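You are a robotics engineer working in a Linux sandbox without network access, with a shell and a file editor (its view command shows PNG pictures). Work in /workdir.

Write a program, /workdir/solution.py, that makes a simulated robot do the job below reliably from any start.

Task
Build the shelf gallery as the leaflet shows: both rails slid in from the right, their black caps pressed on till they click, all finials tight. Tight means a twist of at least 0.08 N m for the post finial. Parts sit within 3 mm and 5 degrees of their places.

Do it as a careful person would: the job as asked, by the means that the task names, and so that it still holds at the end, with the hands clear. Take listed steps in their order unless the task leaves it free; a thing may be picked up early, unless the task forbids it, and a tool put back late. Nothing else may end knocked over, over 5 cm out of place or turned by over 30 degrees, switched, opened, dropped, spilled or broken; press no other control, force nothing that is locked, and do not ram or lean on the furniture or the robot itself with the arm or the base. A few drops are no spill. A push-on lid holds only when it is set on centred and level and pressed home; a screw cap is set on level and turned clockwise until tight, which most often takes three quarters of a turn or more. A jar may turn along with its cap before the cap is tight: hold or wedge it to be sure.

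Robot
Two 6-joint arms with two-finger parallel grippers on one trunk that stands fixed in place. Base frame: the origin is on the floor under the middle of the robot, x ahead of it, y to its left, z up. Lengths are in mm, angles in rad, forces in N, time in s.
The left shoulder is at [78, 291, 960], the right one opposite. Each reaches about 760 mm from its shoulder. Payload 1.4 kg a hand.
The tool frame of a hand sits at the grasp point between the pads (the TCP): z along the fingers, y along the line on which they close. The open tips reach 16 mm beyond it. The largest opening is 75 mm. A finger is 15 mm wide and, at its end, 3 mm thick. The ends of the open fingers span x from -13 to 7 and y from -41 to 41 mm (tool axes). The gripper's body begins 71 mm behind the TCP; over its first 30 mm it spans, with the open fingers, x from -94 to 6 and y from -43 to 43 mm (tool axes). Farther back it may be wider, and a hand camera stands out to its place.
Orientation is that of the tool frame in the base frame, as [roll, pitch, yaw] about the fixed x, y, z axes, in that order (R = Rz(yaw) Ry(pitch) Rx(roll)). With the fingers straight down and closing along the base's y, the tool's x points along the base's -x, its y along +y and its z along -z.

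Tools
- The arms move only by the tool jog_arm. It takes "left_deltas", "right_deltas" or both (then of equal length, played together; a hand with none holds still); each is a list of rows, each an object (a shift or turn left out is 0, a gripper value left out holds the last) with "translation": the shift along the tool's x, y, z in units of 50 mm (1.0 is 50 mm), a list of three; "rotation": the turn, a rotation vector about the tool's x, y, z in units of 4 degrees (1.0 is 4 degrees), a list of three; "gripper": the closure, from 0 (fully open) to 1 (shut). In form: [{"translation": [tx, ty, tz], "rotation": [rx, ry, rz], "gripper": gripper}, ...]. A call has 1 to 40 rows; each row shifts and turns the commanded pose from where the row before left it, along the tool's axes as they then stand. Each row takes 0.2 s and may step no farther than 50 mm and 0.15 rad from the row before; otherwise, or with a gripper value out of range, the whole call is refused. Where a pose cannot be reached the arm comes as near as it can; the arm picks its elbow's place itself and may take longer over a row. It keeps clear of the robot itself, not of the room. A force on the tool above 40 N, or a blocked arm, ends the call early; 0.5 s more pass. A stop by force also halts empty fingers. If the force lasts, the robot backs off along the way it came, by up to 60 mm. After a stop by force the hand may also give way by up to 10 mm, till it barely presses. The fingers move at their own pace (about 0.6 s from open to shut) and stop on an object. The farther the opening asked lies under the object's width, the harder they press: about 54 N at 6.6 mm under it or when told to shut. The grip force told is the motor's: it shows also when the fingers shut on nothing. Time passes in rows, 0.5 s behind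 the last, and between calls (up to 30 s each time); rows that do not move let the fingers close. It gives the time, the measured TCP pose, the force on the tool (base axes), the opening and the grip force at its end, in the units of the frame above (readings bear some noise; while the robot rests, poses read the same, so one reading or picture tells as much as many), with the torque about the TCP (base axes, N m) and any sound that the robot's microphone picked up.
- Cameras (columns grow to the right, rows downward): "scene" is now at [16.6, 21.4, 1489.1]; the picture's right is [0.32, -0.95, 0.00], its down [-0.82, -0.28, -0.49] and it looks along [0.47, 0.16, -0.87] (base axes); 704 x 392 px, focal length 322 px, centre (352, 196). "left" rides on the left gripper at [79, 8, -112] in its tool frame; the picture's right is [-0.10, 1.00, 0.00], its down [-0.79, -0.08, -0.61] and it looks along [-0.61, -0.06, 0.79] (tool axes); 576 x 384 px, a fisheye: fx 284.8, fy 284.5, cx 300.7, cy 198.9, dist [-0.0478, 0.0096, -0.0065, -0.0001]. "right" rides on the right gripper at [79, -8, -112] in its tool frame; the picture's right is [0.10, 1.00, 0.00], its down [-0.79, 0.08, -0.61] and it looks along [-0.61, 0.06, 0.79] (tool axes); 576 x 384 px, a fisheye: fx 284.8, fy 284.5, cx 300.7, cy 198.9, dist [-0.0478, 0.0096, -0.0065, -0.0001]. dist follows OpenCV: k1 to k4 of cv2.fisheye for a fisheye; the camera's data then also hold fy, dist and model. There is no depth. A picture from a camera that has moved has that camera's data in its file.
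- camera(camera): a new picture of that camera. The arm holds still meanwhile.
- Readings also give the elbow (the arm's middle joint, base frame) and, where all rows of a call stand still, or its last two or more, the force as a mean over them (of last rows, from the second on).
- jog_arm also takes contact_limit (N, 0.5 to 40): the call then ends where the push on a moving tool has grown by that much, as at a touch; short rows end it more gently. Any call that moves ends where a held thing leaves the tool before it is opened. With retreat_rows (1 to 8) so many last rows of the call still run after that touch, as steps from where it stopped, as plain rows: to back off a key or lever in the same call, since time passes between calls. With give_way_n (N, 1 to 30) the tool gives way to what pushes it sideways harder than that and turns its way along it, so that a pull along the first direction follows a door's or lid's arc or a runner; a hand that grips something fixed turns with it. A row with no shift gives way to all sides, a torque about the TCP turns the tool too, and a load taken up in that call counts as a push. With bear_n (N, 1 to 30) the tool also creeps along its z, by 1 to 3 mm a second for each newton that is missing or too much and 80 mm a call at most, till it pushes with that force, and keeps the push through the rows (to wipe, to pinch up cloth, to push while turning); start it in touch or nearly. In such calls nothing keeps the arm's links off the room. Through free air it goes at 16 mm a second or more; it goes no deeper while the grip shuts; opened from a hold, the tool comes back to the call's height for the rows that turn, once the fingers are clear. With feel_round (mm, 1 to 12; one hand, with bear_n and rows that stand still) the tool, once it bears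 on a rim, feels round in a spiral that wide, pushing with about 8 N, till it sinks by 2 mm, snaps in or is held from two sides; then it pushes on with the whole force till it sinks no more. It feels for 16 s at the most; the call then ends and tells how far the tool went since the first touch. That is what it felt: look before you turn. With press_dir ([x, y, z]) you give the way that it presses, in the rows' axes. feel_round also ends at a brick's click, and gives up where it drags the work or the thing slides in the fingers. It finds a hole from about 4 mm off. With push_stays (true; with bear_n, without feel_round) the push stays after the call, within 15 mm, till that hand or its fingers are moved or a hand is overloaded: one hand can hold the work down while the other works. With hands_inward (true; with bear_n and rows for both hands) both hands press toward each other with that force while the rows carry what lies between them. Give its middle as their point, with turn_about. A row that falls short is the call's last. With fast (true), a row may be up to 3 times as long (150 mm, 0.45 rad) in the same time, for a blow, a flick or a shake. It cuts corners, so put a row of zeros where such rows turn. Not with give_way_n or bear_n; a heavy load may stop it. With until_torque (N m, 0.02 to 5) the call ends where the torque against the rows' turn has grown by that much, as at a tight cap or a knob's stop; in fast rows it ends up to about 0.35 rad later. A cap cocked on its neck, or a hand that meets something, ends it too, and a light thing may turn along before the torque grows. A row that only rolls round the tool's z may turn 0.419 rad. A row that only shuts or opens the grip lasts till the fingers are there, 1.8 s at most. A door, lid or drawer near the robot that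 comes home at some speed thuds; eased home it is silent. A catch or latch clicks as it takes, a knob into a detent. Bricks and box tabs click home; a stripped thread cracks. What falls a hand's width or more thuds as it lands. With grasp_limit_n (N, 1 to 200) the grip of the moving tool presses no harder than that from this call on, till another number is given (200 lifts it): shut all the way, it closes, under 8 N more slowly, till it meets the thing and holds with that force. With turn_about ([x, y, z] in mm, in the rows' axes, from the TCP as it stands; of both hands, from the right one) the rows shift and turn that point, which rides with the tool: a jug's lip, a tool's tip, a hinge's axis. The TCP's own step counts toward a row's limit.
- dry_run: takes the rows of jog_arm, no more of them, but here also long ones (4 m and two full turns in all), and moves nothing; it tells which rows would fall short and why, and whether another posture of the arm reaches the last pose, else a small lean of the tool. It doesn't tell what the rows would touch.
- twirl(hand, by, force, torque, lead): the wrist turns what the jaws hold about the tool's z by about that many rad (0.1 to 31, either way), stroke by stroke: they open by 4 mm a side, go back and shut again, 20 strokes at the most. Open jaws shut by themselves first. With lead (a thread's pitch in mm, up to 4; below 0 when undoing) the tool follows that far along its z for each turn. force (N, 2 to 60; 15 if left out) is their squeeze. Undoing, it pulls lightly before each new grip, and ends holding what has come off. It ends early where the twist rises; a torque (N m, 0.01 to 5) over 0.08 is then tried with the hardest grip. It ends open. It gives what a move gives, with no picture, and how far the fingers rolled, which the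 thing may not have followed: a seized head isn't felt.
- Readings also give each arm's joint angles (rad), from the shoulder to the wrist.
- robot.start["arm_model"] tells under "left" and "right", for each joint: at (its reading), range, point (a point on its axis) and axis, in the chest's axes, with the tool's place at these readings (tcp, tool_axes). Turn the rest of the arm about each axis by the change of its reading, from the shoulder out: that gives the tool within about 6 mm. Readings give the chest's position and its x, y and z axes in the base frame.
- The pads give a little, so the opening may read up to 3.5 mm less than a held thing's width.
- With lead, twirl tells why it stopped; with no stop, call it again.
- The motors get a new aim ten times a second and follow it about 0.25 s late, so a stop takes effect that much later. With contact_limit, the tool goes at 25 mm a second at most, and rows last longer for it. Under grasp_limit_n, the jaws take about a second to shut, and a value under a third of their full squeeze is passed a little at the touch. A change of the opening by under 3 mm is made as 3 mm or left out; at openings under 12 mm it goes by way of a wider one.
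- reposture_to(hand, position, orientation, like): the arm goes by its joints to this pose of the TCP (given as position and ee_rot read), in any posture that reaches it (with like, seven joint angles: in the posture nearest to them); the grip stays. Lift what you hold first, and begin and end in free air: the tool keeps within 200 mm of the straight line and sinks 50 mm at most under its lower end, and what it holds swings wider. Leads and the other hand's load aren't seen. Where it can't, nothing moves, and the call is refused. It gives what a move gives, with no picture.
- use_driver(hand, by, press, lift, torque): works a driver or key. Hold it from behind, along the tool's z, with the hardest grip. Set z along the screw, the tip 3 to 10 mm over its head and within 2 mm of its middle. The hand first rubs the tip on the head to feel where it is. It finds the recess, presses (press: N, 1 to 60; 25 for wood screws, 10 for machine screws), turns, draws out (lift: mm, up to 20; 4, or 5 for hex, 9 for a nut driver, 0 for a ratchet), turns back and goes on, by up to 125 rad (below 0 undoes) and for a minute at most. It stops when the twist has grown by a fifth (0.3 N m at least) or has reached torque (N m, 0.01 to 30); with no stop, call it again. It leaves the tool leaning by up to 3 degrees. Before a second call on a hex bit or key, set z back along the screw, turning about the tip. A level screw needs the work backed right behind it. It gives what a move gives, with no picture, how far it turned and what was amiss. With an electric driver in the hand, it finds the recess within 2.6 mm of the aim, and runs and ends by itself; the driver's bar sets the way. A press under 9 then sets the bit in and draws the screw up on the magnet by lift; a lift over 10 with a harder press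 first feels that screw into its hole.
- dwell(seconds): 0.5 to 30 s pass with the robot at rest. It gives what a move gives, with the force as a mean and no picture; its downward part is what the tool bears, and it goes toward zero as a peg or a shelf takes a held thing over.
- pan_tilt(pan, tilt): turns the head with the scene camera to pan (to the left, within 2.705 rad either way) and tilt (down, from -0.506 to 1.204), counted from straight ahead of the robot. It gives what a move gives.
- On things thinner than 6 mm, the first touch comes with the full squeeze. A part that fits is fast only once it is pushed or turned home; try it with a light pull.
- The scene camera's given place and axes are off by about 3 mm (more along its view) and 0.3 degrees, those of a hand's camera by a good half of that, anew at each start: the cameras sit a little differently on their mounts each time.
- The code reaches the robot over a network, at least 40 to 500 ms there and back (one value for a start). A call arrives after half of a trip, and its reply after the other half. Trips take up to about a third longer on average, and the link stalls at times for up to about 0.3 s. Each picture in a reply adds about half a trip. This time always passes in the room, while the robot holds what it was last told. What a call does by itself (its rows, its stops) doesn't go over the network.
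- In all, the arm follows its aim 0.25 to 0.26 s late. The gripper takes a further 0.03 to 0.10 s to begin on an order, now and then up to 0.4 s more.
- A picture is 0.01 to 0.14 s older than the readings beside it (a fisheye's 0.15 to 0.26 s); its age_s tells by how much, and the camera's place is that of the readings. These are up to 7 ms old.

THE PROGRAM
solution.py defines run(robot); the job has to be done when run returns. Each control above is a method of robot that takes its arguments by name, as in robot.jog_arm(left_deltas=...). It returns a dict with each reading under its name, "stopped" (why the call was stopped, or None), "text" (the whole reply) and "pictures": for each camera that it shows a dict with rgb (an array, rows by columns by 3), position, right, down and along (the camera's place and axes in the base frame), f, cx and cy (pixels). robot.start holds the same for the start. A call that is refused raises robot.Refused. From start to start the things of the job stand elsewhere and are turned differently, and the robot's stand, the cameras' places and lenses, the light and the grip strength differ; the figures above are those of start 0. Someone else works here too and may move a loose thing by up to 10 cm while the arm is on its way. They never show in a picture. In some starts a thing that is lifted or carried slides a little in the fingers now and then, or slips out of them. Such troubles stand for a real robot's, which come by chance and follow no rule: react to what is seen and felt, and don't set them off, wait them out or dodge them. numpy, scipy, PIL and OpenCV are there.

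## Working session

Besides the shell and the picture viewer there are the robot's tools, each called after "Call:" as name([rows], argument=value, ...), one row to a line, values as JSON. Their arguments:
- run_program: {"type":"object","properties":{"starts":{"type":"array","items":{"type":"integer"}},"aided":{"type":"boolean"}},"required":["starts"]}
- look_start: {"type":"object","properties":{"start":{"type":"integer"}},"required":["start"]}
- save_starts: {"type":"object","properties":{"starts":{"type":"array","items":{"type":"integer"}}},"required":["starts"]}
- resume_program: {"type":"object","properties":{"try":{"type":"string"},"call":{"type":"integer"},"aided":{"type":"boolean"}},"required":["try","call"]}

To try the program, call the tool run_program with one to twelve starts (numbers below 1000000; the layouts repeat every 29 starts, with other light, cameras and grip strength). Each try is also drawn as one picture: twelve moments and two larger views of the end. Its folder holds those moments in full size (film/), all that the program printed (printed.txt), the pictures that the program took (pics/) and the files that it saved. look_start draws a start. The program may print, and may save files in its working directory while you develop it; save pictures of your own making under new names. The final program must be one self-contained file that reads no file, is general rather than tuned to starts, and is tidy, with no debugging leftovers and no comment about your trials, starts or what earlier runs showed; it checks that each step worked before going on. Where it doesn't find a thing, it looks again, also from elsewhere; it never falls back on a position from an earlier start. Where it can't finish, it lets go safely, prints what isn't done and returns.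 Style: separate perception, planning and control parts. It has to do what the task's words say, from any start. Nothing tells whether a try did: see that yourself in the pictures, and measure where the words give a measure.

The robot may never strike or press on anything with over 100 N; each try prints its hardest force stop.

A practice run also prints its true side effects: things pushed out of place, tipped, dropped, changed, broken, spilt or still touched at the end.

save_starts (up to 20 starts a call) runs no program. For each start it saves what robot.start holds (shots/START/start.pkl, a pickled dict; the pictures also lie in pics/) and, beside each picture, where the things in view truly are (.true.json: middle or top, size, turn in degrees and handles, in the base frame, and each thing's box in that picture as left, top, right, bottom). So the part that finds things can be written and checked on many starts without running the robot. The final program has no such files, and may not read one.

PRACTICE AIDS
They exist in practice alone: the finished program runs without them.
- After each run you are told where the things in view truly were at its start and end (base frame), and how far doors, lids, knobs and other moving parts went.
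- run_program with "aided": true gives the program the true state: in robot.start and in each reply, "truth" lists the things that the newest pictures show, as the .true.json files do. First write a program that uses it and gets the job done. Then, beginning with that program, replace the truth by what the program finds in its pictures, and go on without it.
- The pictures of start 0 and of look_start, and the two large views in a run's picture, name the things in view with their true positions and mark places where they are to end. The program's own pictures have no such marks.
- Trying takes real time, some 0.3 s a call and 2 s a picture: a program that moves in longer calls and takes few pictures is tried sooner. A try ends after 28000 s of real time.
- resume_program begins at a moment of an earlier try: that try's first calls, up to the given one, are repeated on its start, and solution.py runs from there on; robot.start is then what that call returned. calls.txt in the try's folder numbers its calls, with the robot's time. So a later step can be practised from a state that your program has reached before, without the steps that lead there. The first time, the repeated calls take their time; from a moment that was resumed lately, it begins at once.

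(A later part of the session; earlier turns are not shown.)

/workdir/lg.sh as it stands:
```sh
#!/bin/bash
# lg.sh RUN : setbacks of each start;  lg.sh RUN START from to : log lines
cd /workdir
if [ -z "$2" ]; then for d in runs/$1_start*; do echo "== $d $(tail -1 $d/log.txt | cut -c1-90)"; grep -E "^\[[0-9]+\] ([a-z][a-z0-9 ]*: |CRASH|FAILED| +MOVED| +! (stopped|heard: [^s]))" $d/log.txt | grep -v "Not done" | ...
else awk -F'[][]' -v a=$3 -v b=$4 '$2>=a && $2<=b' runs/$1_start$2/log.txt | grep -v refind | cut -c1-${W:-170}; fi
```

```bash
cd /workdir && cat x/util.py | head -120; ls runs/054_start133 runs/054_start133/film; ./lg.sh 054 133 447 495
```

```text
import pickle,os,sys,time,traceback,builtins
np.set_printoptions(precision=1,suppress=True,linewidth=200)
KINDS_={k.name:k for k in (BOARD,HOLDER,RAIL_REST,CAP_REST,RAIL,POST,FINIAL,CAP)}
SEATS_={s.name:s for s in POST_SEATS+RAIL_SEATS+CAP_SEATS+FINIAL_SEATS}
_R=[None]
def print(*a,**k):
    with open('log.txt','a') as f: builtins.print('[%d]'%(_R[0].n if _R[0] else 0),*a,file=f,**k)
class Counting:
    def __init__(s,robot): s.r=robot; s.start=robot.start; s.n=0; s.pics=0; s.Refused=robot.Refused; s.t=0; s.truth=[]; s.board=None; _R[0]=s
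    def __getattr__(s,k):
        f=getattr(s.r,k)
        def g(**kw):
            s.n+=1; s.pics+=k=='camera'; r=f(**kw); s.t=r.get('time',s.t)
            if k=='camera' and 'truth' in r:
                s.truth=r['truth']; s.board=next((t for t in s.truth if 'board' in t['name']),s.board)
            for l in r['text'].split('\n'):
                if any(w in l for w in ('click','thud','crack','heard','sound','out of reach','leant','left the')) or (r.get('stopped') and 'stopped' in l and 'torque grew' not in l): print('   !',l[:110])
            return r
        return g
def true_off(seat):
    s=_R[0]
    if not s.board: return ''
    B=pose(rot_z(math.radians(s.board['yaw'])),vec(*s.board['centre'])-12*UP); name={POST:'gallery post',RAIL:'gallery rail',CAP:'rail end cap',FINIAL:'post finial'}[seat.kind]
    m=apply(seat.pose,seat.kind.shape.middle); c=[(apply(inverse(B),t['centre'])-m,t) for t in s.truth if t['name']==name]
    if not c: return 'unseen'
    d,t=min(c,key=lambda e:np.linalg.norm(e[0])); return 'TRUE %s yaw %.0f tilt %s board %s'%(d,wrap(t['yaw']-s.board['yaw'],180),t.get('tilt'),s.board['centre'][:2])
def save_state(b,name):
    idx={t:k for k,t in enumerate(b.things)}
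    th=[(t.kind.name,t.local,t.stance and t.stance.name,None if t.parent is None else (idx[t.parent] if t.parent in idx else t.parent.side),t.seat and t.seat.name) for t in b.things]
    pickle.dump(dict(things=th,area=b.area,cl=b.clutter.__dict__,n=b.robot.n,fast=[s.name for s in b.fast],tours=b.tours,arms={s:dict(x=a.model.x,mount=a.model.mount,aim=a.aim,bias=a.bias,tint=a.table_tint) for s,a in b.arms.items()}),open(name,'wb'))
def load_state(b,name):
    d=pickle.load(open(name,'rb')); K=KINDS_
    b.things=[Thing(K[n],T,next((s for s in K[n].stances if s.name==st),None)) for n,T,st,_,_ in d['things']]
    for t,(_,_,_,p,seat) in zip(b.things,d['things']):
        t.seat=SEATS_.get(seat)
        if p is not None: t.parent=b.things[p] if isinstance(p,int) else b.arms[p]
        if isinstance(p,str): b.arms[p].held=t
    b.board=b.things[0]; b.area=d['area']; b.clutter=Clutter.__new__(Clutter); b.clutter.__dict__.update(d['cl'])
    b.fast={SEATS_[n] for n in d['fast']}; b.tours=d['tours']
    if hasattr(b,'robot'): b.robot.n=d.get('n',0)
    for s,a in b.arms.items():
        e=d['arms'][s]; a.model.set(e['x']); a.model.mount=e['mount']; a.model.calibrated=True; a.aim=e['aim']; a.bias=e['bias']; a.note(a.reply); a.table_tint=e['tint']
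def d6(A,B):
    x=untwist(inverse(A)@B); return np.concatenate([x[:3],np.degrees(x[3:])])
def crop_(v,from_base,p,bodies,half=55,size=400,occ=()):
    c=apply(from_base,p); uv=v.lens.project(c); s=size/(2*half*285/np.linalg.norm(c))
    A=np.array([[-s,0,size/2+s*uv[0]],[0,-s,size/2+s*uv[1]]])
    im=cv2.warpAffine(np.clip(v.picture.rgb*1.2,0,255).astype('u1'),A,(size,size),flags=cv2.INTER_CUBIC)
    for k,(sh,T) in enumerate(bodies):
        if np.linalg.norm(apply(T,sh.middle)-p)>sh.radius+half*1.5: continue
        m=EdgeMatches(v.picture,sh,from_base@T,[(a,from_base@t) for j,(a,t) in enumerate(list(bodies)+list(occ)) if j!=k],2.5,2.5)
        for q,w in zip(m.uv,m.pull(np.zeros(len(m.uv)),1.0)[1]): cv2.circle(im,tuple(np.round((A@[*q,1])*16).astype(int).tolist()),16,(0,255,255) if w>0.3 else (255,0,0),-1,cv2.LINE_AA,4)
    return im
_n=[0]
def savecrops(ims,name):
    from PIL import Image
    _n[0]+=1; Image.fromarray(np.hstack(ims)).save(f'my_{_n[0]:03d}_{name}.jpg',quality=88); return _n[0]
def instrument(robot):
    init=Survey.__init__; look=Arm.look
    def look2(s,*a,**k):
        v=look(s,*a,**k); v.index=robot.pics; return v
    Arm.look=look2
    def init2(s,views,freedoms,things,*a,**k):
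        init(s,views,freedoms,things,*a,**k); who=sys._getframe(1).f_code.co_name
        if who in('try_place','survey_from') or not views: return
        report(s,who,a,k)
    def report(s,who,a=(),k={}):
        views,freedoms=s.views,s.freedoms
        f=freedoms[-1]; p=freedoms[0].pivot[:3,3] if len(freedoms)>1 else f.thing.middle
        n=savecrops([crop_(v,s._from_base(j,s.fit.x),p,[(t.shape,s.pose_of(t)) for t in s.believed],occ=v.occluders) for j,v in enumerate(views)],who+'_'+f.thing.kind.name.replace(' ','_').replace("'",''))
        x=s.fit.x.reshape(-1,6)*[1,1,1,57.3,57.3,57.3]
        print(f'    #{n} {who}',views[0].model.side[0],' '.join('%s %.2f/%d %s'%(g.thing.kind.name,*s.support(g.thing),x[j]) for j,g in enumerate(freedoms)),'cams',*[np.round(np.linalg.norm(r[:3]),1) for r in x[len(freedoms):]])
        T=list(s.believed)
        pickle.dump(dict(views=[(v.index,v.model.side,v.q,v.gap,v.picture.tint,[T_ for _,T_ in v.occluders],v.model.x,v.model.mount) for v in views],things=[(t.kind.name,s.believed[t],T.index(t.parent) if t.parent in s.believed else None) for t in T],freedoms=[(T.index(g.thing),g.spread,g.pivot) for g in freedoms],args=(a,k)),open(f'sv_{n:03d}.pkl','wb'))
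    Survey.__init__=init2
    global search
    search0=search
    def search(views,things,part,*a):
        s=search0(views,things,part,*a); report(s,sys._getframe(1).f_code.co_name); d=d6(part.pose,s.pose_of(part)); e=np.linalg.norm(apply(s.pose_of(part),part.shape.middle)-part.middle)
        if e>6: print('   MOVED',part.kind.name,'%.1f'%e,d)
        if part.parent is not None and part.parent is not things[0] and robot.board:
            B=pose(rot_z(math.radians(robot.board['yaw'])),vec(*robot.board['centre'])-12*UP); m=apply(inverse(s.pose_of(things[0]))@s.pose_of(part),part.shape.middle)
            c=[m-apply(inverse(B),t['centre']) for t in robot.truth if part.kind.name in t['name']]
            if c: print('    # held err',min(c,key=np.linalg.norm))
        return s
    swing=Arm.swing
    def swing2(s,P,*a,**k):
        q0=s.q; swing(s,P,*a,**k); e=np.degrees(s.q-P[-1])
        if np.abs(e).max()>2.5: print('  OFF',s.side,e,'goal',np.degrees(P[-1]),s.force)
        if np.abs(e).max()>12: print(s.reply["text"][-400:])
    Arm.swing=swing2
    pa=Arm.press_against
    def pa2(s,a,b):
        out=[]
        for arm,p in ((s,a),(s.partner,b)):
            A=arm.aim_for(arm.joints_for(p.tool),p.wrench); g=pose_gap(A,arm.read); qa=solve_joints(arm.side,A)
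            out.append('%s lag %.0f/%.2f dq %.2f'%(arm.side[0],g[0],g[1],np.abs(qa-solve_joints(arm.side,arm.read)).max()))
        print('    # lags',*out); pa(s,a,b)
    Arm.press_against=pa2
    insp=Bench.inspect
    def insp2(s,arm,part):
        seat=part.seat
        try: out=insp(s,arm,part); print('  inspect %s %.1f'%(seat.name,out),true_off(seat)); return out
        except Astray: print('  inspect',seat.name,'NONE',true_off(seat)); raise
    Bench.inspect=insp2
    surv=Bench.survey
    def surv2(s):
        surv(s); print('SURVEY',{k.name:sum(t.kind is k for t in s.things) for k in KINDS_.values()},'board',s.board.pose[:2,3],'%.1f'%math.degrees(math.atan2(s.board.pose[1,0],s.board.pose[0,0])))
        if not s.fast: save_state(s,'ck_%d.pkl'%robot.n)
    Bench.survey=surv2
    take=Handler.take
    def take2(s,t,arm,grasp,*a):
        print('  take',t.kind.name,t.stance and t.stance.name,t.middle,arm.side,'lean %.0f'%math.degrees(math.acos(-(t.pose@grasp)[2,2])),a); take(s,t,arm,grasp,*a)
    sd=Handler.set_down
    def sd2(s,arm,*a):
        t=arm.held; sd(s,arm,*a); print('  set down',t.kind.name,t.stance.name,t.middle)
    Handler.set_down=sd2
    Handler.take=take2
    fin=Job.finish
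runs/054_start133:
calls.txt
ck_1026.pkl
ck_103.pkl
ck_1223.pkl
ck_137.pkl
ck_1387.pkl
ck_177.pkl
ck_215.pkl
ck_305.pkl
ck_36.pkl
ck_360.pkl
ck_447.pkl
ck_491.pkl
ck_668.pkl
ck_71.pkl
ck_838.pkl
film
film.png
log.txt
my_001_head_evidence_rails_head.jpg
my_002_head_evidence_rails_head.jpg
my_003_head_evidence_rails_head.jpg
my_004_head_evidence_rails_head.jpg
my_005_sight_lying_post.jpg
my_006_sight_held_post.jpg
my_007_sight_in_seat_post.jpg
my_008_sight_in_seat_post.jpg
my_009_sight_in_seat_post.jpg
my_010_sight_lying_post.jpg
my_011_sight_held_post.jpg
my_012_sight_in_seat_post.jpg
my_013_sight_in_seat_post.jpg
my_014_sight_in_seat_post.jpg
my_015_sight_lying_post.jpg
my_016_sight_held_post.jpg
my_017_sight_in_seat_post.jpg
my_018_sight_in_seat_post.jpg
my_019_sight_in_seat_post.jpg
my_020_sight_lying_post.jpg
my_021_sight_held_post.jpg
my_022_sight_in_seat_post.jpg
my_023_sight_in_seat_post.jpg
my_024_sight_in_seat_post.jpg
my_025_sight_lying_post.jpg
my_026_sight_held_post.jpg
my_027_sight_in_seat_post.jpg
my_028_sight_in_seat_post.jpg
my_029_sight_in_seat_post.jpg
my_030_sight_lying_rail.jpg
my_031_sight_held_rail.jpg
my_032_sight_held_rail.jpg
my_033_sight_in_seat_rails_head.jpg
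my_034_sight_in_seat_rails_head.jpg
my_035_sight_in_seat_rails_head.jpg
my_036_shaft_goes_on_shaft_behind_a_supposed_head.jpg
my_037_sight_in_seat_rails_head.jpg
my_038_sight_in_seat_rails_head.jpg
my_039_gauge_board.jpg
my_040_sight_in_seat_rails_head.jpg
my_041_shaft_goes_on_shaft_behind_a_supposed_head.jpg
my_042_sight_in_seat_rails_head.jpg
my_043_sight_in_seat_rails_head.jpg
my_044_sight_lying_cap.jpg
my_045_sight_held_cap.jpg
my_046_gauge_board.jpg
my_047_sight_lying_rail.jpg
my_048_sight_held_rail.jpg
my_049_sight_held_rail.jpg
my_050_sight_in_seat_rails_head.jpg
my_051_sight_in_seat_rails_head.jpg
my_052_sight_in_seat_rails_head.jpg
my_053_shaft_goes_on_shaft_behind_a_supposed_head.jpg
my_054_sight_in_seat_rails_head.jpg
my_055_sight_in_seat_rails_head.jpg
my_056_gauge_board.jpg
my_057_gauge_board.jpg
my_058_sight_in_seat_rails_head.jpg
my_059_shaft_goes_on_shaft_behind_a_supposed_head.jpg
my_060_sight_in_seat_rails_head.jpg
my_061_shaft_goes_on_shaft_behind_a_supposed_head.jpg
my_062_sight_in_seat_rails_head.jpg
my_063_sight_lying_cap.jpg
my_064_sight_held_cap.jpg
my_065_sight_held_cap.jpg
my_066_gauge_board.jpg
my_067_sight_lying_finial.jpg
my_068_sight_lying_finial.jpg
my_069_sight_held_finial.jpg
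my_070_sight_held_finial.jpg
my_071_gauge_board.jpg
my_072_sight_in_seat_finial.jpg
my_073_sight_in_seat_finial.jpg
my_074_sight_in_seat_finial.jpg
my_075_sight_lying_finial.jpg
my_076_sight_held_finial.jpg
my_077_sight_held_finial.jpg
my_078_gauge_board.jpg
my_079_sight_in_seat_finial.jpg
my_080_sight_in_seat_finial.jpg
my_081_sight_in_seat_finial.jpg
my_082_sight_lying_finial.jpg
my_083_sight_lying_finial.jpg
my_084_sight_held_finial.jpg
my_085_sight_held_finial.jpg
my_086_gauge_board.jpg
my_087_sight_in_seat_finial.jpg
my_088_sight_in_seat_finial.jpg
my_089_sight_in_seat_finial.jpg
my_090_sight_lying_finial.jpg
my_091_sight_lying_finial.jpg
my_092_sight_held_finial.jpg
my_093_sight_held_finial.jpg
my_094_sight_held_finial.jpg
my_095_gauge_board.jpg
my_096_sight_in_seat_finial.jpg
my_097_sight_in_seat_finial.jpg
my_098_sight_in_seat_finial.jpg
my_099_sight_lying_finial.jpg
my_100_sight_held_finial.jpg
my_101_sight_held_finial.jpg
my_102_gauge_board.jpg
my_103_sight_in_seat_finial.jpg
my_104_sight_in_seat_finial.jpg
my_105_sight_in_seat_finial.jpg
my_106_sight_in_seat_rails_head.jpg
my_107_shaft_goes_on_shaft_behind_a_supposed_head.jpg
my_108_sight_in_seat_rails_head.jpg
my_109_shaft_goes_on_shaft_behind_a_supposed_head.jpg
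my_110_sight_in_seat_rails_head.jpg
my_111_gauge_board.jpg
my_112_sight_in_seat_rails_head.jpg
my_113_shaft_goes_on_shaft_behind_a_supposed_head.jpg
my_114_sight_in_seat_rails_head.jpg
my_115_shaft_goes_on_shaft_behind_a_supposed_head.jpg
my_116_sight_in_seat_rails_head.jpg
my_117_gauge_board.jpg
my_118_sight_in_seat_rails_head.jpg
my_119_shaft_goes_on_shaft_behind_a_supposed_head.jpg
my_120_sight_in_seat_rails_head.jpg
my_121_sight_in_seat_rails_head.jpg
my_122_sight_in_seat_rails_head.jpg
my_123_shaft_goes_on_shaft_behind_a_supposed_head.jpg
my_124_sight_in_seat_rails_head.jpg
my_125_sight_in_seat_rails_head.jpg
pics
printed.txt
solution.py
sv_001.pkl
sv_002.pkl
sv_003.pkl
sv_004.pkl
sv_005.pkl
sv_006.pkl
sv_007.pkl
sv_008.pkl
sv_009.pkl
sv_010.pkl
sv_011.pkl
sv_012.pkl
sv_013.pkl
sv_014.pkl
sv_015.pkl
sv_016.pkl
sv_017.pkl
sv_018.pkl
sv_019.pkl
sv_020.pkl
sv_021.pkl
sv_022.pkl
sv_023.pkl
sv_024.pkl
sv_025.pkl
sv_026.pkl
sv_027.pkl
sv_028.pkl
sv_029.pkl
sv_030.pkl
sv_031.pkl
sv_032.pkl
sv_033.pkl
sv_034.pkl
sv_035.pkl
sv_036.pkl
sv_037.pkl
sv_038.pkl
sv_039.pkl
sv_040.pkl
sv_041.pkl
sv_042.pkl
sv_043.pkl
sv_044.pkl
sv_045.pkl
sv_046.pkl
sv_047.pkl
sv_048.pkl
sv_049.pkl
sv_050.pkl
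sv_051.pkl
sv_052.pkl
sv_053.pkl
sv_054.pkl
sv_055.pkl
sv_056.pkl
sv_057.pkl
sv_058.pkl
sv_059.pkl
sv_060.pkl
sv_061.pkl
sv_062.pkl
sv_063.pkl
sv_064.pkl
sv_065.pkl
sv_066.pkl
sv_067.pkl
sv_068.pkl
sv_069.pkl
sv_070.pkl
sv_071.pkl
sv_072.pkl
sv_073.pkl
sv_074.pkl
sv_075.pkl
sv_076.pkl
sv_077.pkl
sv_078.pkl
sv_079.pkl
sv_080.pkl
sv_081.pkl
sv_082.pkl
sv_083.pkl
sv_084.pkl
sv_085.pkl
sv_086.pkl
sv_087.pkl
sv_088.pkl
sv_089.pkl
sv_090.pkl
sv_091.pkl
sv_092.pkl
sv_093.pkl
sv_094.pkl
sv_095.pkl
sv_096.pkl
sv_097.pkl
sv_098.pkl
sv_099.pkl
sv_100.pkl
sv_101.pkl
sv_102.pkl
sv_103.pkl
sv_104.pkl
sv_105.pkl
sv_106.pkl
sv_107.pkl
sv_108.pkl
sv_109.pkl
sv_110.pkl
sv_111.pkl
sv_112.pkl
sv_113.pkl
sv_114.pkl
sv_115.pkl
sv_116.pkl
sv_117.pkl
sv_118.pkl
sv_119.pkl
sv_120.pkl
sv_121.pkl
sv_122.pkl
sv_123.pkl
sv_124.pkl
sv_125.pkl

runs/054_start133/film:
00_0s.png
01_51s.png
02_170s.png
03_278s.png
04_440s.png
05_704s.png
06_1067s.png
07_1335s.png
08_1664s.png
09_2048s.png
10_2806s.png
11_3253s.png
[447]     #58 sight_in_seat r board 0.63/357 [-2.9 -4.6  0.2 -0.3  0.1  0.3] rail's head 0.85/11 [ 0.3  0.1  0.2  0.  -0.  -0. ] cams
[447]     #59 shaft_goes_on r shaft behind a supposed head 0.10/36 [-1.  -0.3  0.  -0.1  0.2 -0. ] cams
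[447]     #60 sight_in_seat r board 0.63/357 [-2.8 -4.6  0.2 -0.3  0.1  0.3] rail's head 0.85/11 [ 0.3  0.2  7.9 -0.  -0.  -0. ] cams
[447]     #61 shaft_goes_on r shaft behind a supposed head 0.10/36 [-0.9 -0.2  0.  -0.1  0.3 -0. ] cams
[447]     #62 sight_in_seat r board 0.62/361 [-2.8 -4.6  0.2 -0.3  0.1  0.2] rail's head 0.05/19 [ 0.   0.   2.8 -0.   0.  -0. ] cams
[447]   inspect upper rail -0.2 TRUE [ 0.1  0.8 -0.5] yaw -90 tilt 90 board [537.0, 221.0]
[447] DONE upper rail t=922 TRUE [ 0.1  0.8 -0.5] yaw -90 tilt 90 board [537.0, 221.0]
[447]   take cap lying [299.6 404.3 746.6] left lean 12 (np.float64(15.2),)
[451]     #63 sight_lying l cap 0.58/29 [ -0.9  -0.2  -0.   -0.1  -0.  -11.3] cams
[455]    grip [ 0.4  0.4  0.7  0.2 -0.   0. ] gap 14.7
[467]     #64 sight_held l board 0.75/888 [-4.2 -5.2  0.6  0.1  0.2  0.3] cap 0.92/20 [-0.2 -0.1 -1.7  0.2  1.5 -0.1] cams 2.4
[467]     # held err [ 0.9 -0.6  0.7]
[467]     #65 sight_held l board 0.75/888 [ 0.3 -0.2  0.6  0.1  0.2  0. ] cap 0.92/20 [-0.2 -0.1 -1.7  0.2  1.5 -0.1] cams 2.4
[467]     # held err [ 0.9 -0.6  0.7]
[472]     #66 gauge r board 0.77/269 [-0.2 -0.1  2.3 -0.3  0.4  0. ] cams
[476]    hold 47.49999999999997 lean 68 [-0.8  0.5 -0.4 -0.3 -0.1  0.1] 7.3
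[480]    slipped on [-7.1  0.6  1.1 -0.2 -0.1 -0. ] True backing [-3.4  0.4 -1.9 -0.2 -0.6 -0. ]
[480]     # lags l lag 51/0.14 dq 0.10 r lag 45/0.20 dq 0.13
[481]    pressed 6.0 9.0 [-5.2 -3.2  0.9] [-2.2  0.7 -0.1] [-7.5  1.1 -0.1] [ 7.6 -0.8  3.3]
[481]     # lags l lag 85/0.27 dq 0.20 r lag 80/0.34 dq 0.22
[482]    ! heard: snap
[482]    pressed 11.8 15.4 [-8.  -3.6  2.4] [0.4 3.9 0.1] [-13.8  -0.1  -0.4] [15.   0.1  4.5]
[482]     # lags l lag 47/0.15 dq 0.11 r lag 49/0.22 dq 0.14
[483]     # lags l lag 22/0.07 dq 0.05 r lag 29/0.13 dq 0.09
[484]     # lags l lag 3/0.01 dq 0.00 r lag 9/0.05 dq 0.04
[491] DONE cap of the upper rail t=1013 TRUE [-28.3   4.8  -0.5] yaw -90 tilt 90 board [537.0, 221.0]
[491]   take finial lying [455.9 -27.7 740.2] left lean 13 (np.float64(20.4),)
```

```bash
cd /workdir && ./lg.sh 054 142 706 800 | cut -c1-200
```

```text
[706] DONE cap of the upper rail t=1276 TRUE [-24.3   2.3  -0.5] yaw 81 tilt 90 board [525.0, 184.0]
[706]   take finial lying [ 435.5 -192.   740.1] right lean 12 (np.float64(20.4),)
[710]     #80 sight_lying r finial 0.70/44 [-0.1  0.3 -0.3 -0.   0.   0.6] cams
[717]    grip [0.4 0.1 1.8 0.1 0.4 0. ] gap 20.2
[729]     #81 sight_held r board 0.73/640 [ 0.2  0.2 -1.8 -0.7  0.7 -0. ] finial 0.61/43 [ 0.4  0.1 -1.2  0.1  0.7  0.4] cams 4.5
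[729]     # held err [0.3 1.3 0.2]
[736]    on top 0.9394109116228009
[746]     #82 sight_held r board 0.65/906 [ 0.6  1.1 -1.4 -0.6  0.7 -0.2] finial 0.70/34 [-0.1 -0.1 -0.6  0.1 -1.1  0.1] cams 4.9
[746]     # held err [1.  1.5 0.5]
[746]    set on [-0.1  0.6  6.5] sunk 2.7
[749]    stroke right 160 lean 24
[754]   OFF right [ 0.2  0.2  0.8 -6.2  0.2 -0. ] goal [ 33.8  61.6  28.8  80.9 -23.7 -81.9] [-2.1 -0.8 -1.7]
[756]     #83 gauge r board 0.72/338 [7.5 4.4 3.3 0.1 0.6 0.2] cams
[756]     #84 gauge r board 0.72/338 [ 1.2 -0.2  3.4  0.1  0.6  0. ] cams
[762]    turned 0.44 False [2.8 1.7 3.8] [0.9 1.4 0.9] [-14.8  23.4 -30. ] 20.0 [0.1, -0.12, 0.01]
[771]    turned 0.89 False [1.9 1.3 2.4] [-1.3 -2.7 -1.8] [-15.4  20.5 -27.9] 20.3 [0.1, -0.05, -0.04]
[789]    turned 1.78 False [-2.7 -2.5  2.8] [-3.3 -9.3  2.1] [-19.3  31.9 -30.2] 19.8 [0.11, 0.04, 0.0]
[796] finial 5: the fingers are held off the finial
[796] SETBACK in <lambda> fit_finial screw
```

View /workdir/runs/054_start133/film.png

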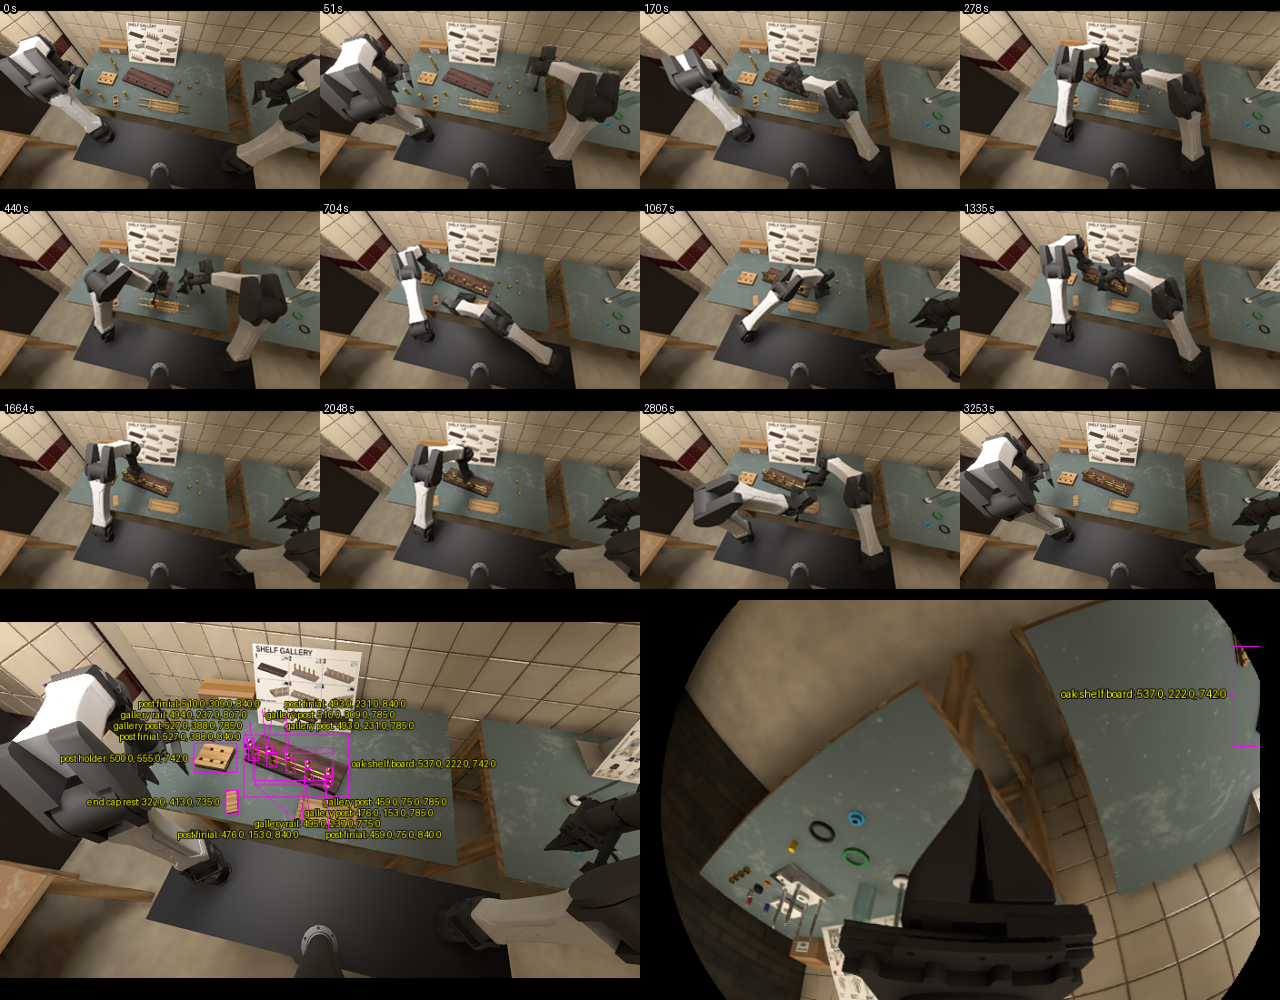

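```bash
cd /workdir && ls runs/054_start142/film; sed -n 748,800p runs/054_start142/calls.txt | cut -c1-200; cat src/arm.py
```

```text
00_0s.png
01_92s.png
02_221s.png
03_337s.png
04_669s.png
05_1030s.png
06_1412s.png
07_1937s.png
08_2651s.png
09_3102s.png
10_3628s.png
11_4026s.png
748 1376.3 s jog_arm
749 1379.2 s jog_arm
750 1379.6 s dry_run
751 1383.3 s jog_arm
752 1384.2 s reposture_to
753 1385.1 s dry_run
754 1393.6 s jog_arm
755 1394.5 s reposture_to
756 1394.6 s camera
757 1397.9 s jog_arm
758 1399.0 s jog_arm
759 1400.0 s jog_arm
760 1401.3 s jog_arm
761 1402.8 s jog_arm
762 1409.5 s jog_arm
763 1411.6 s jog_arm
764 1412.7 s jog_arm
765 1419.8 s jog_arm
766 1420.9 s jog_arm
767 1422.1 s jog_arm
768 1423.2 s jog_arm
769 1424.5 s jog_arm
770 1426.0 s jog_arm
771 1432.7 s jog_arm
772 1434.6 s jog_arm
773 1435.7 s jog_arm
774 1442.8 s jog_arm
775 1443.8 s jog_arm
776 1445.1 s jog_arm
777 1446.4 s jog_arm
778 1447.7 s jog_arm
779 1449.2 s jog_arm
780 1455.9 s jog_arm
781 1457.8 s jog_arm
782 1458.8 s jog_arm
783 1465.9 s jog_arm
784 1467.0 s jog_arm
785 1468.6 s jog_arm
786 1469.9 s jog_arm
787 1471.0 s jog_arm
788 1472.7 s jog_arm
789 1479.3 s jog_arm
790 1481.2 s jog_arm
791 1482.3 s jog_arm
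792 1489.5 s jog_arm
793 1490.6 s jog_arm
794 1492.4 s jog_arm
795 1493.7 s jog_arm
796 1494.8 s jog_arm
797 1495.9 s jog_arm
798 1496.8 s jog_arm
799 1498.5 s jog_arm
800 1499.5 s jog_arm


# ----------------------------------------------------------------------------
# Control: one soft arm, moved by rows and corrected from its readings
# ----------------------------------------------------------------------------
class Setback(Exception):
    """A step did not go as planned."""


class Astray(Setback):
    """Something is not where it was believed to be."""


class Push:
    """A true tool pose, with a force (N) that the tool is to exert at a point there, and a torque (N m)."""

    def __init__(self, tool, force=(0, 0, 0), point=None, torque=(0, 0, 0)):
        lever = np.zeros(3) if point is None else (point - tool[:3, 3]) / 1000
        self.tool, self.wrench = tool, np.concatenate([force, np.cross(lever, force) + torque])

    def times(self, factor):
        return Push(self.tool, factor * self.wrench[:3], torque=factor * self.wrench[3:])


class Arm:
    """`pose` and `q` are as the calibrated model gives them; `read` and `aim` are as the motors count."""

    OPEN = 75.0
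    ROW_SHIFT, ROW_TURN, MAX_ROWS, MOST_LAG = 32.0, 0.11, 40, 88.0
    FLEX = vec(0.3, 0.17, 0.14, 0.07, 0.07, 0.1)

    def __init__(self, robot, side):
        self.robot, self.side, self.model = robot, side, ArmModel(side)
        self.aim, self.bias, self.adrift = None, np.zeros(6), False
        self.partner, self.table_tint, self.held, self.snaps = None, None, None, 0
        self.note(robot.start)

    def note(self, reply):
        side, self.reply = self.side, reply
        roll, pitch, yaw = reply[side + "_ee_rot"]
        self.gap = reply[side + "_finger_gap"]
        self.force = vec(*reply.get(side + "_mean force", reply[side + "_wrist_force"]))
        self.locate(pose(rot_z(yaw) @ rot_y(pitch) @ rot_x(roll), reply[side + "_position"]))

    def locate(self, read):
        """The links flex by a share of what the motors give way."""
        angles, s = self.reply[self.side + "_joint angles"], 1.0 if self.side == "right" else -1.0
        coarse = vec(s * angles[0], angles[1], angles[3], angles[4], s * (angles[5] - math.pi / 2), s * angles[6])
        q = solve_joints(self.side, read)
        q = q if np.abs(q - coarse).max() < 0.02 else coarse
        self.read, self.aim = read, read if self.aim is None else self.aim
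        self.q = q + self.FLEX * np.nan_to_num(q - solve_joints(self.side, self.aim))
        self.pose = self.model.tool(self.q)

    def joints_for(self, T):
        q = self.model.joints(T)
        if joint_margin(q) < -0.02:
            raise Setback("a pose lies out of reach")
        return q

    def aim_for(self, q, wrench=np.zeros(6)):
        """The pose to command so that the arm stays at a posture while it exerts a wrench."""
        J = jacobian(self.side, q + self.model.offsets)
        torques = J[:3].T @ wrench[:3] / 1000 + J[3:].T @ wrench[3:]
        low = np.maximum(JOINT_LOW + 0.005, vec(-9, -9, STRETCHED_ELBOW - 0.06, -9, -9, -9))
        aim = q + self.bias + torques * (1 + self.FLEX) / JOINT_STIFFNESS
        return forward(self.side, np.clip(aim, low, JOINT_HIGH - 0.005))

    def look(self, occluders=()):
        raw = self.robot.camera(camera=self.side)["pictures"][self.side]
        axes = np.column_stack([raw["right"], raw["down"], raw["along"]])
        self.locate(pose(rot_exp(rot_log(axes)), raw["position"]) @ inverse(CAMERA_MOUNT[self.side]))
        view = View(raw, self.model, self.q, self.gap, self.table_tint, occluders)
        if view.picture.table_share > 0.15:
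            self.table_tint = view.picture.tint
        return view

    def bodies(self):
        """The hand as (shape, pose) pairs."""
        return [(shape, self.pose @ T) for shape, T in finger_bodies(self.gap) + [(HAND_SHAPE, np.eye(4))]]

    def rows_along(self, path, pace=1.0):
        """Rows that lead the aim along a path of poses, starting and ending gently."""
        shifts, turns = np.array(list(map(pose_gap, path, path[1:]))).T
        bends = np.nan_to_num(np.abs(np.diff(solve_joints(self.side, np.array(path)), axis=0)).max(1))
        lengths = np.maximum(shifts / self.ROW_SHIFT, np.maximum(turns, bends) / self.ROW_TURN) / pace
        marks = np.concatenate([[0], np.cumsum(lengths)])
        count = math.ceil(marks[-1] + min(marks[-1], 1.5) + 1e-6)
        steps = np.minimum(np.minimum(np.arange(count), np.arange(count)[::-1]) * 0.4 + 0.4, 1)
        poses = [path[0]]
        for mark in np.cumsum(steps) / steps.sum() * marks[-1]:
            k = min(np.searchsorted(marks, mark, "right") - 1, len(lengths) - 1)
            poses.append(blend(path[k], path[k + 1], (mark - marks[k]) / lengths[k] if lengths[k] > 1e-9 else 1))
        return [row_between(A, B) for A, B in zip(poses, poses[1:])]

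    def empty(self):
        return self.gap < 3.0

    def play(self, rows, **options):
        """Plays rows; returns why they were stopped, or None."""
        for k in range(0, len(rows), self.MAX_ROWS):
            stop = self.play_together({self: rows[k:k + self.MAX_ROWS]}, **options)
            if stop:
                return stop
        return None

    def play_together(self, rows, **options):
        """Plays one call's rows for this arm, or for both, and keeps track of their aims."""
        reply = self.robot.jog_arm(**{arm.side + "_deltas": own for arm, own in rows.items()}, **options)
        stop = reply["stopped"] or ("a pose lay out of reach" if "out of reach" in reply["text"] else None)
        for arm in (self, self.partner):
            for row in rows.get(arm, ()):
                if "translation" in row:
                    arm.aim = arm.aim @ twist(np.concatenate([50 * vec(*row["translation"]), np.radians(row["rotation"]) * 4]))
            arm.snaps += "snap" in str(reply.get("heard"))
            arm.note(reply)
        for arm in (self, self.partner) if stop else ():
            arm.anchor()
        return stop

    def anchor(self, leeway=8.0):
        """Rows only shift the motors' aim, and a stop or a creep changes it untold. This sets it outright:
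        to what it is believed to be if the tool is within `leeway` mm of that, else to where the tool is."""
        off, turn = pose_gap(self.aim, self.read)
        if max(off, 250 * turn) > leeway:
            self.aim, self.bias = self.read, np.zeros(6)
        self.adrift = True
        with contextlib.suppress(self.robot.Refused):
            self.note(self.robot.reposture_to(hand=self.side, position=self.aim[:3, 3].tolist(), orientation=roll_pitch_yaw(self.aim),
                                              like=list(self.reply[self.side + "_joint angles"])))
            self.adrift = False

    def may_swing(self, postures):
        """Whether the robot, which keeps clear of itself, will let the arm go through the postures."""
        aims = [self.aim] + [self.aim_for(q) for q in postures[::-(len(postures) // self.MAX_ROWS + 1)][::-1]]
        rows = [row_between(A, B) for A, B in zip(aims, aims[1:])]
        return "fall short" not in self.robot.dry_run(**{self.side + "_deltas": rows})["text"]

    def jog(self, rows, **options):
        """Plays rows; a stop, or the loss of the part in the hand, is a setback."""
        stop = self.play(rows, **options)
        if self.held is not None and self.empty():
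            raise Astray("the %s slipped out of the fingers" % self.held.kind.name)
        if stop:
            raise Setback(stop)

    def glide(self, aims, pace=1.0, gap=None):
        rows = self.rows_along([self.aim] + aims, pace) + [{}]
        if gap is not None:
            rows[0]["gripper"] = 1 - gap / self.OPEN
        self.jog(rows)

    def swing(self, postures, pace=1.0, gap=None):
        """Moves through postures that lie close together, each reached at its own pace."""
        self.bias = np.zeros(6)
        self.glide([self.aim_for(q) for q in postures], pace, gap)

    def move(self, T, pace=0.5, gap=None):
        """Moves in a straight line to a true pose."""
        self.glide([self.aim_for(self.joints_for(T))], pace, gap)

    def draw(self, T):
        """Moves in a straight line in short pulls; returns False where something holds the tool back."""
        start = self.pose
        for share in np.linspace(0, 1, int(pose_gap(start, T)[0] / 20) + 2)[1:]:
            self.move(blend(start, T, share), 0.2)
            if pose_gap(self.pose, blend(start, T, share))[0] > 14:
                return False
        return True

    def settle(self, T, tolerance=0.8, tries=6, pace=0.4):
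        """Moves to a true pose and works off what friction leaves, till within `tolerance` mm of it."""
        q = self.joints_for(T)
        for _ in range(tries):
            self.glide([self.aim_for(q)], pace)
            off, turn = pose_gap(self.pose, T)
            if max(off, 100 * turn) < tolerance:
                break
            self.trim(T, 0.7)
        return off

    def trim(self, T, share=0.3):
        """Lets later moves make up for a share of how far the tool is off T."""
        self.bias = np.clip(self.bias + share * (self.joints_for(T) - self.q), -0.04, 0.04)

    def aim_of(self, push):
        return self.aim_for(self.joints_for(push.tool), push.wrench)

    def press(self, *pushes, pace=0.3, pause=1):
        """Goes through the pushes, with a pause of some rows at each."""
        aims = [self.aim] + list(map(self.aim_of, pushes))
        self.jog([row for pair in zip(aims, aims[1:]) for row in self.rows_along(pair, pace) + [{}] * pause])

    def press_against(self, push, partners_push):
        """Takes both arms to their pushes in step."""
        rows = {}
        for arm, own in ((self, push), (self.partner, partners_push)):
            aims = [blend(arm.aim, arm.aim_of(own), share) for share in np.linspace(0, 1, 5)]
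            rows[arm] = list(map(row_between, aims, aims[1:])) + [{}] * 2
        stop = self.play_together(rows)
        if stop:
            raise Setback(stop)

    def bear(self, way, force):
        """Lets the robot creep along `way` till the tool pushes with the force."""
        self.adrift = True
        self.jog([{}] * 12, bear_n=force, press_dir=(self.aim[:3, :3].T @ way).tolist())

    def strongest(self, push):
        """By what factor a push may be raised before the motors count the arm as blocked."""
        return 10 * self.MOST_LAG / max(pose_gap(self.aim_of(push.times(10)), self.aim_of(push.times(0)))[0], 1.0)

    def feel(self, push, radius):
        """Keeps up a light push while the tool circles across its direction in a spiral, and back to the middle."""
        across = tool_axes(push.wrench[:3], vec(1, 2, 3))
        turns = np.linspace(0, 3, 31)
        offsets = [across @ heading(2 * math.pi * t) * radius * min(0.3 + t / 2.5, 1) for t in turns] + [np.zeros(3)]
        aims = [self.aim] + [self.aim_for(self.joints_for(shifted(push.tool, o)), push.wrench) for o in offsets]
        self.jog([row_between(A, B) for A, B in zip(aims, aims[1:])] + [{}])

    def turn(self, pushes, **limit):
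        """Goes through the pushes; returns whether that ended early, at a limit of the torque against the turn."""
        stop = self.play(self.rows_along([self.aim] + list(map(self.aim_of, pushes))) + [{}], **limit)
        if stop and "torque grew" not in stop:
            raise Setback(stop)
        return bool(stop)

    def relax(self):
        """Takes the force off what the tool presses on, and leaves it where it is."""
        if self.adrift:
            self.anchor(0.0)
        self.glide([self.aim_for(self.q)], 0.6)

    def grip(self, force=200.0):
        self.jog([{"gripper": 1.0}], grasp_limit_n=force)

    def open(self, gap):
        self.jog([{"gripper": 1 - gap / self.OPEN}])


def row_between(A, B):
    step = untwist(inverse(A) @ B)
    return {"translation": (step[:3] / 50).tolist(), "rotation": (step[3:] / math.radians(4)).tolist()}
```

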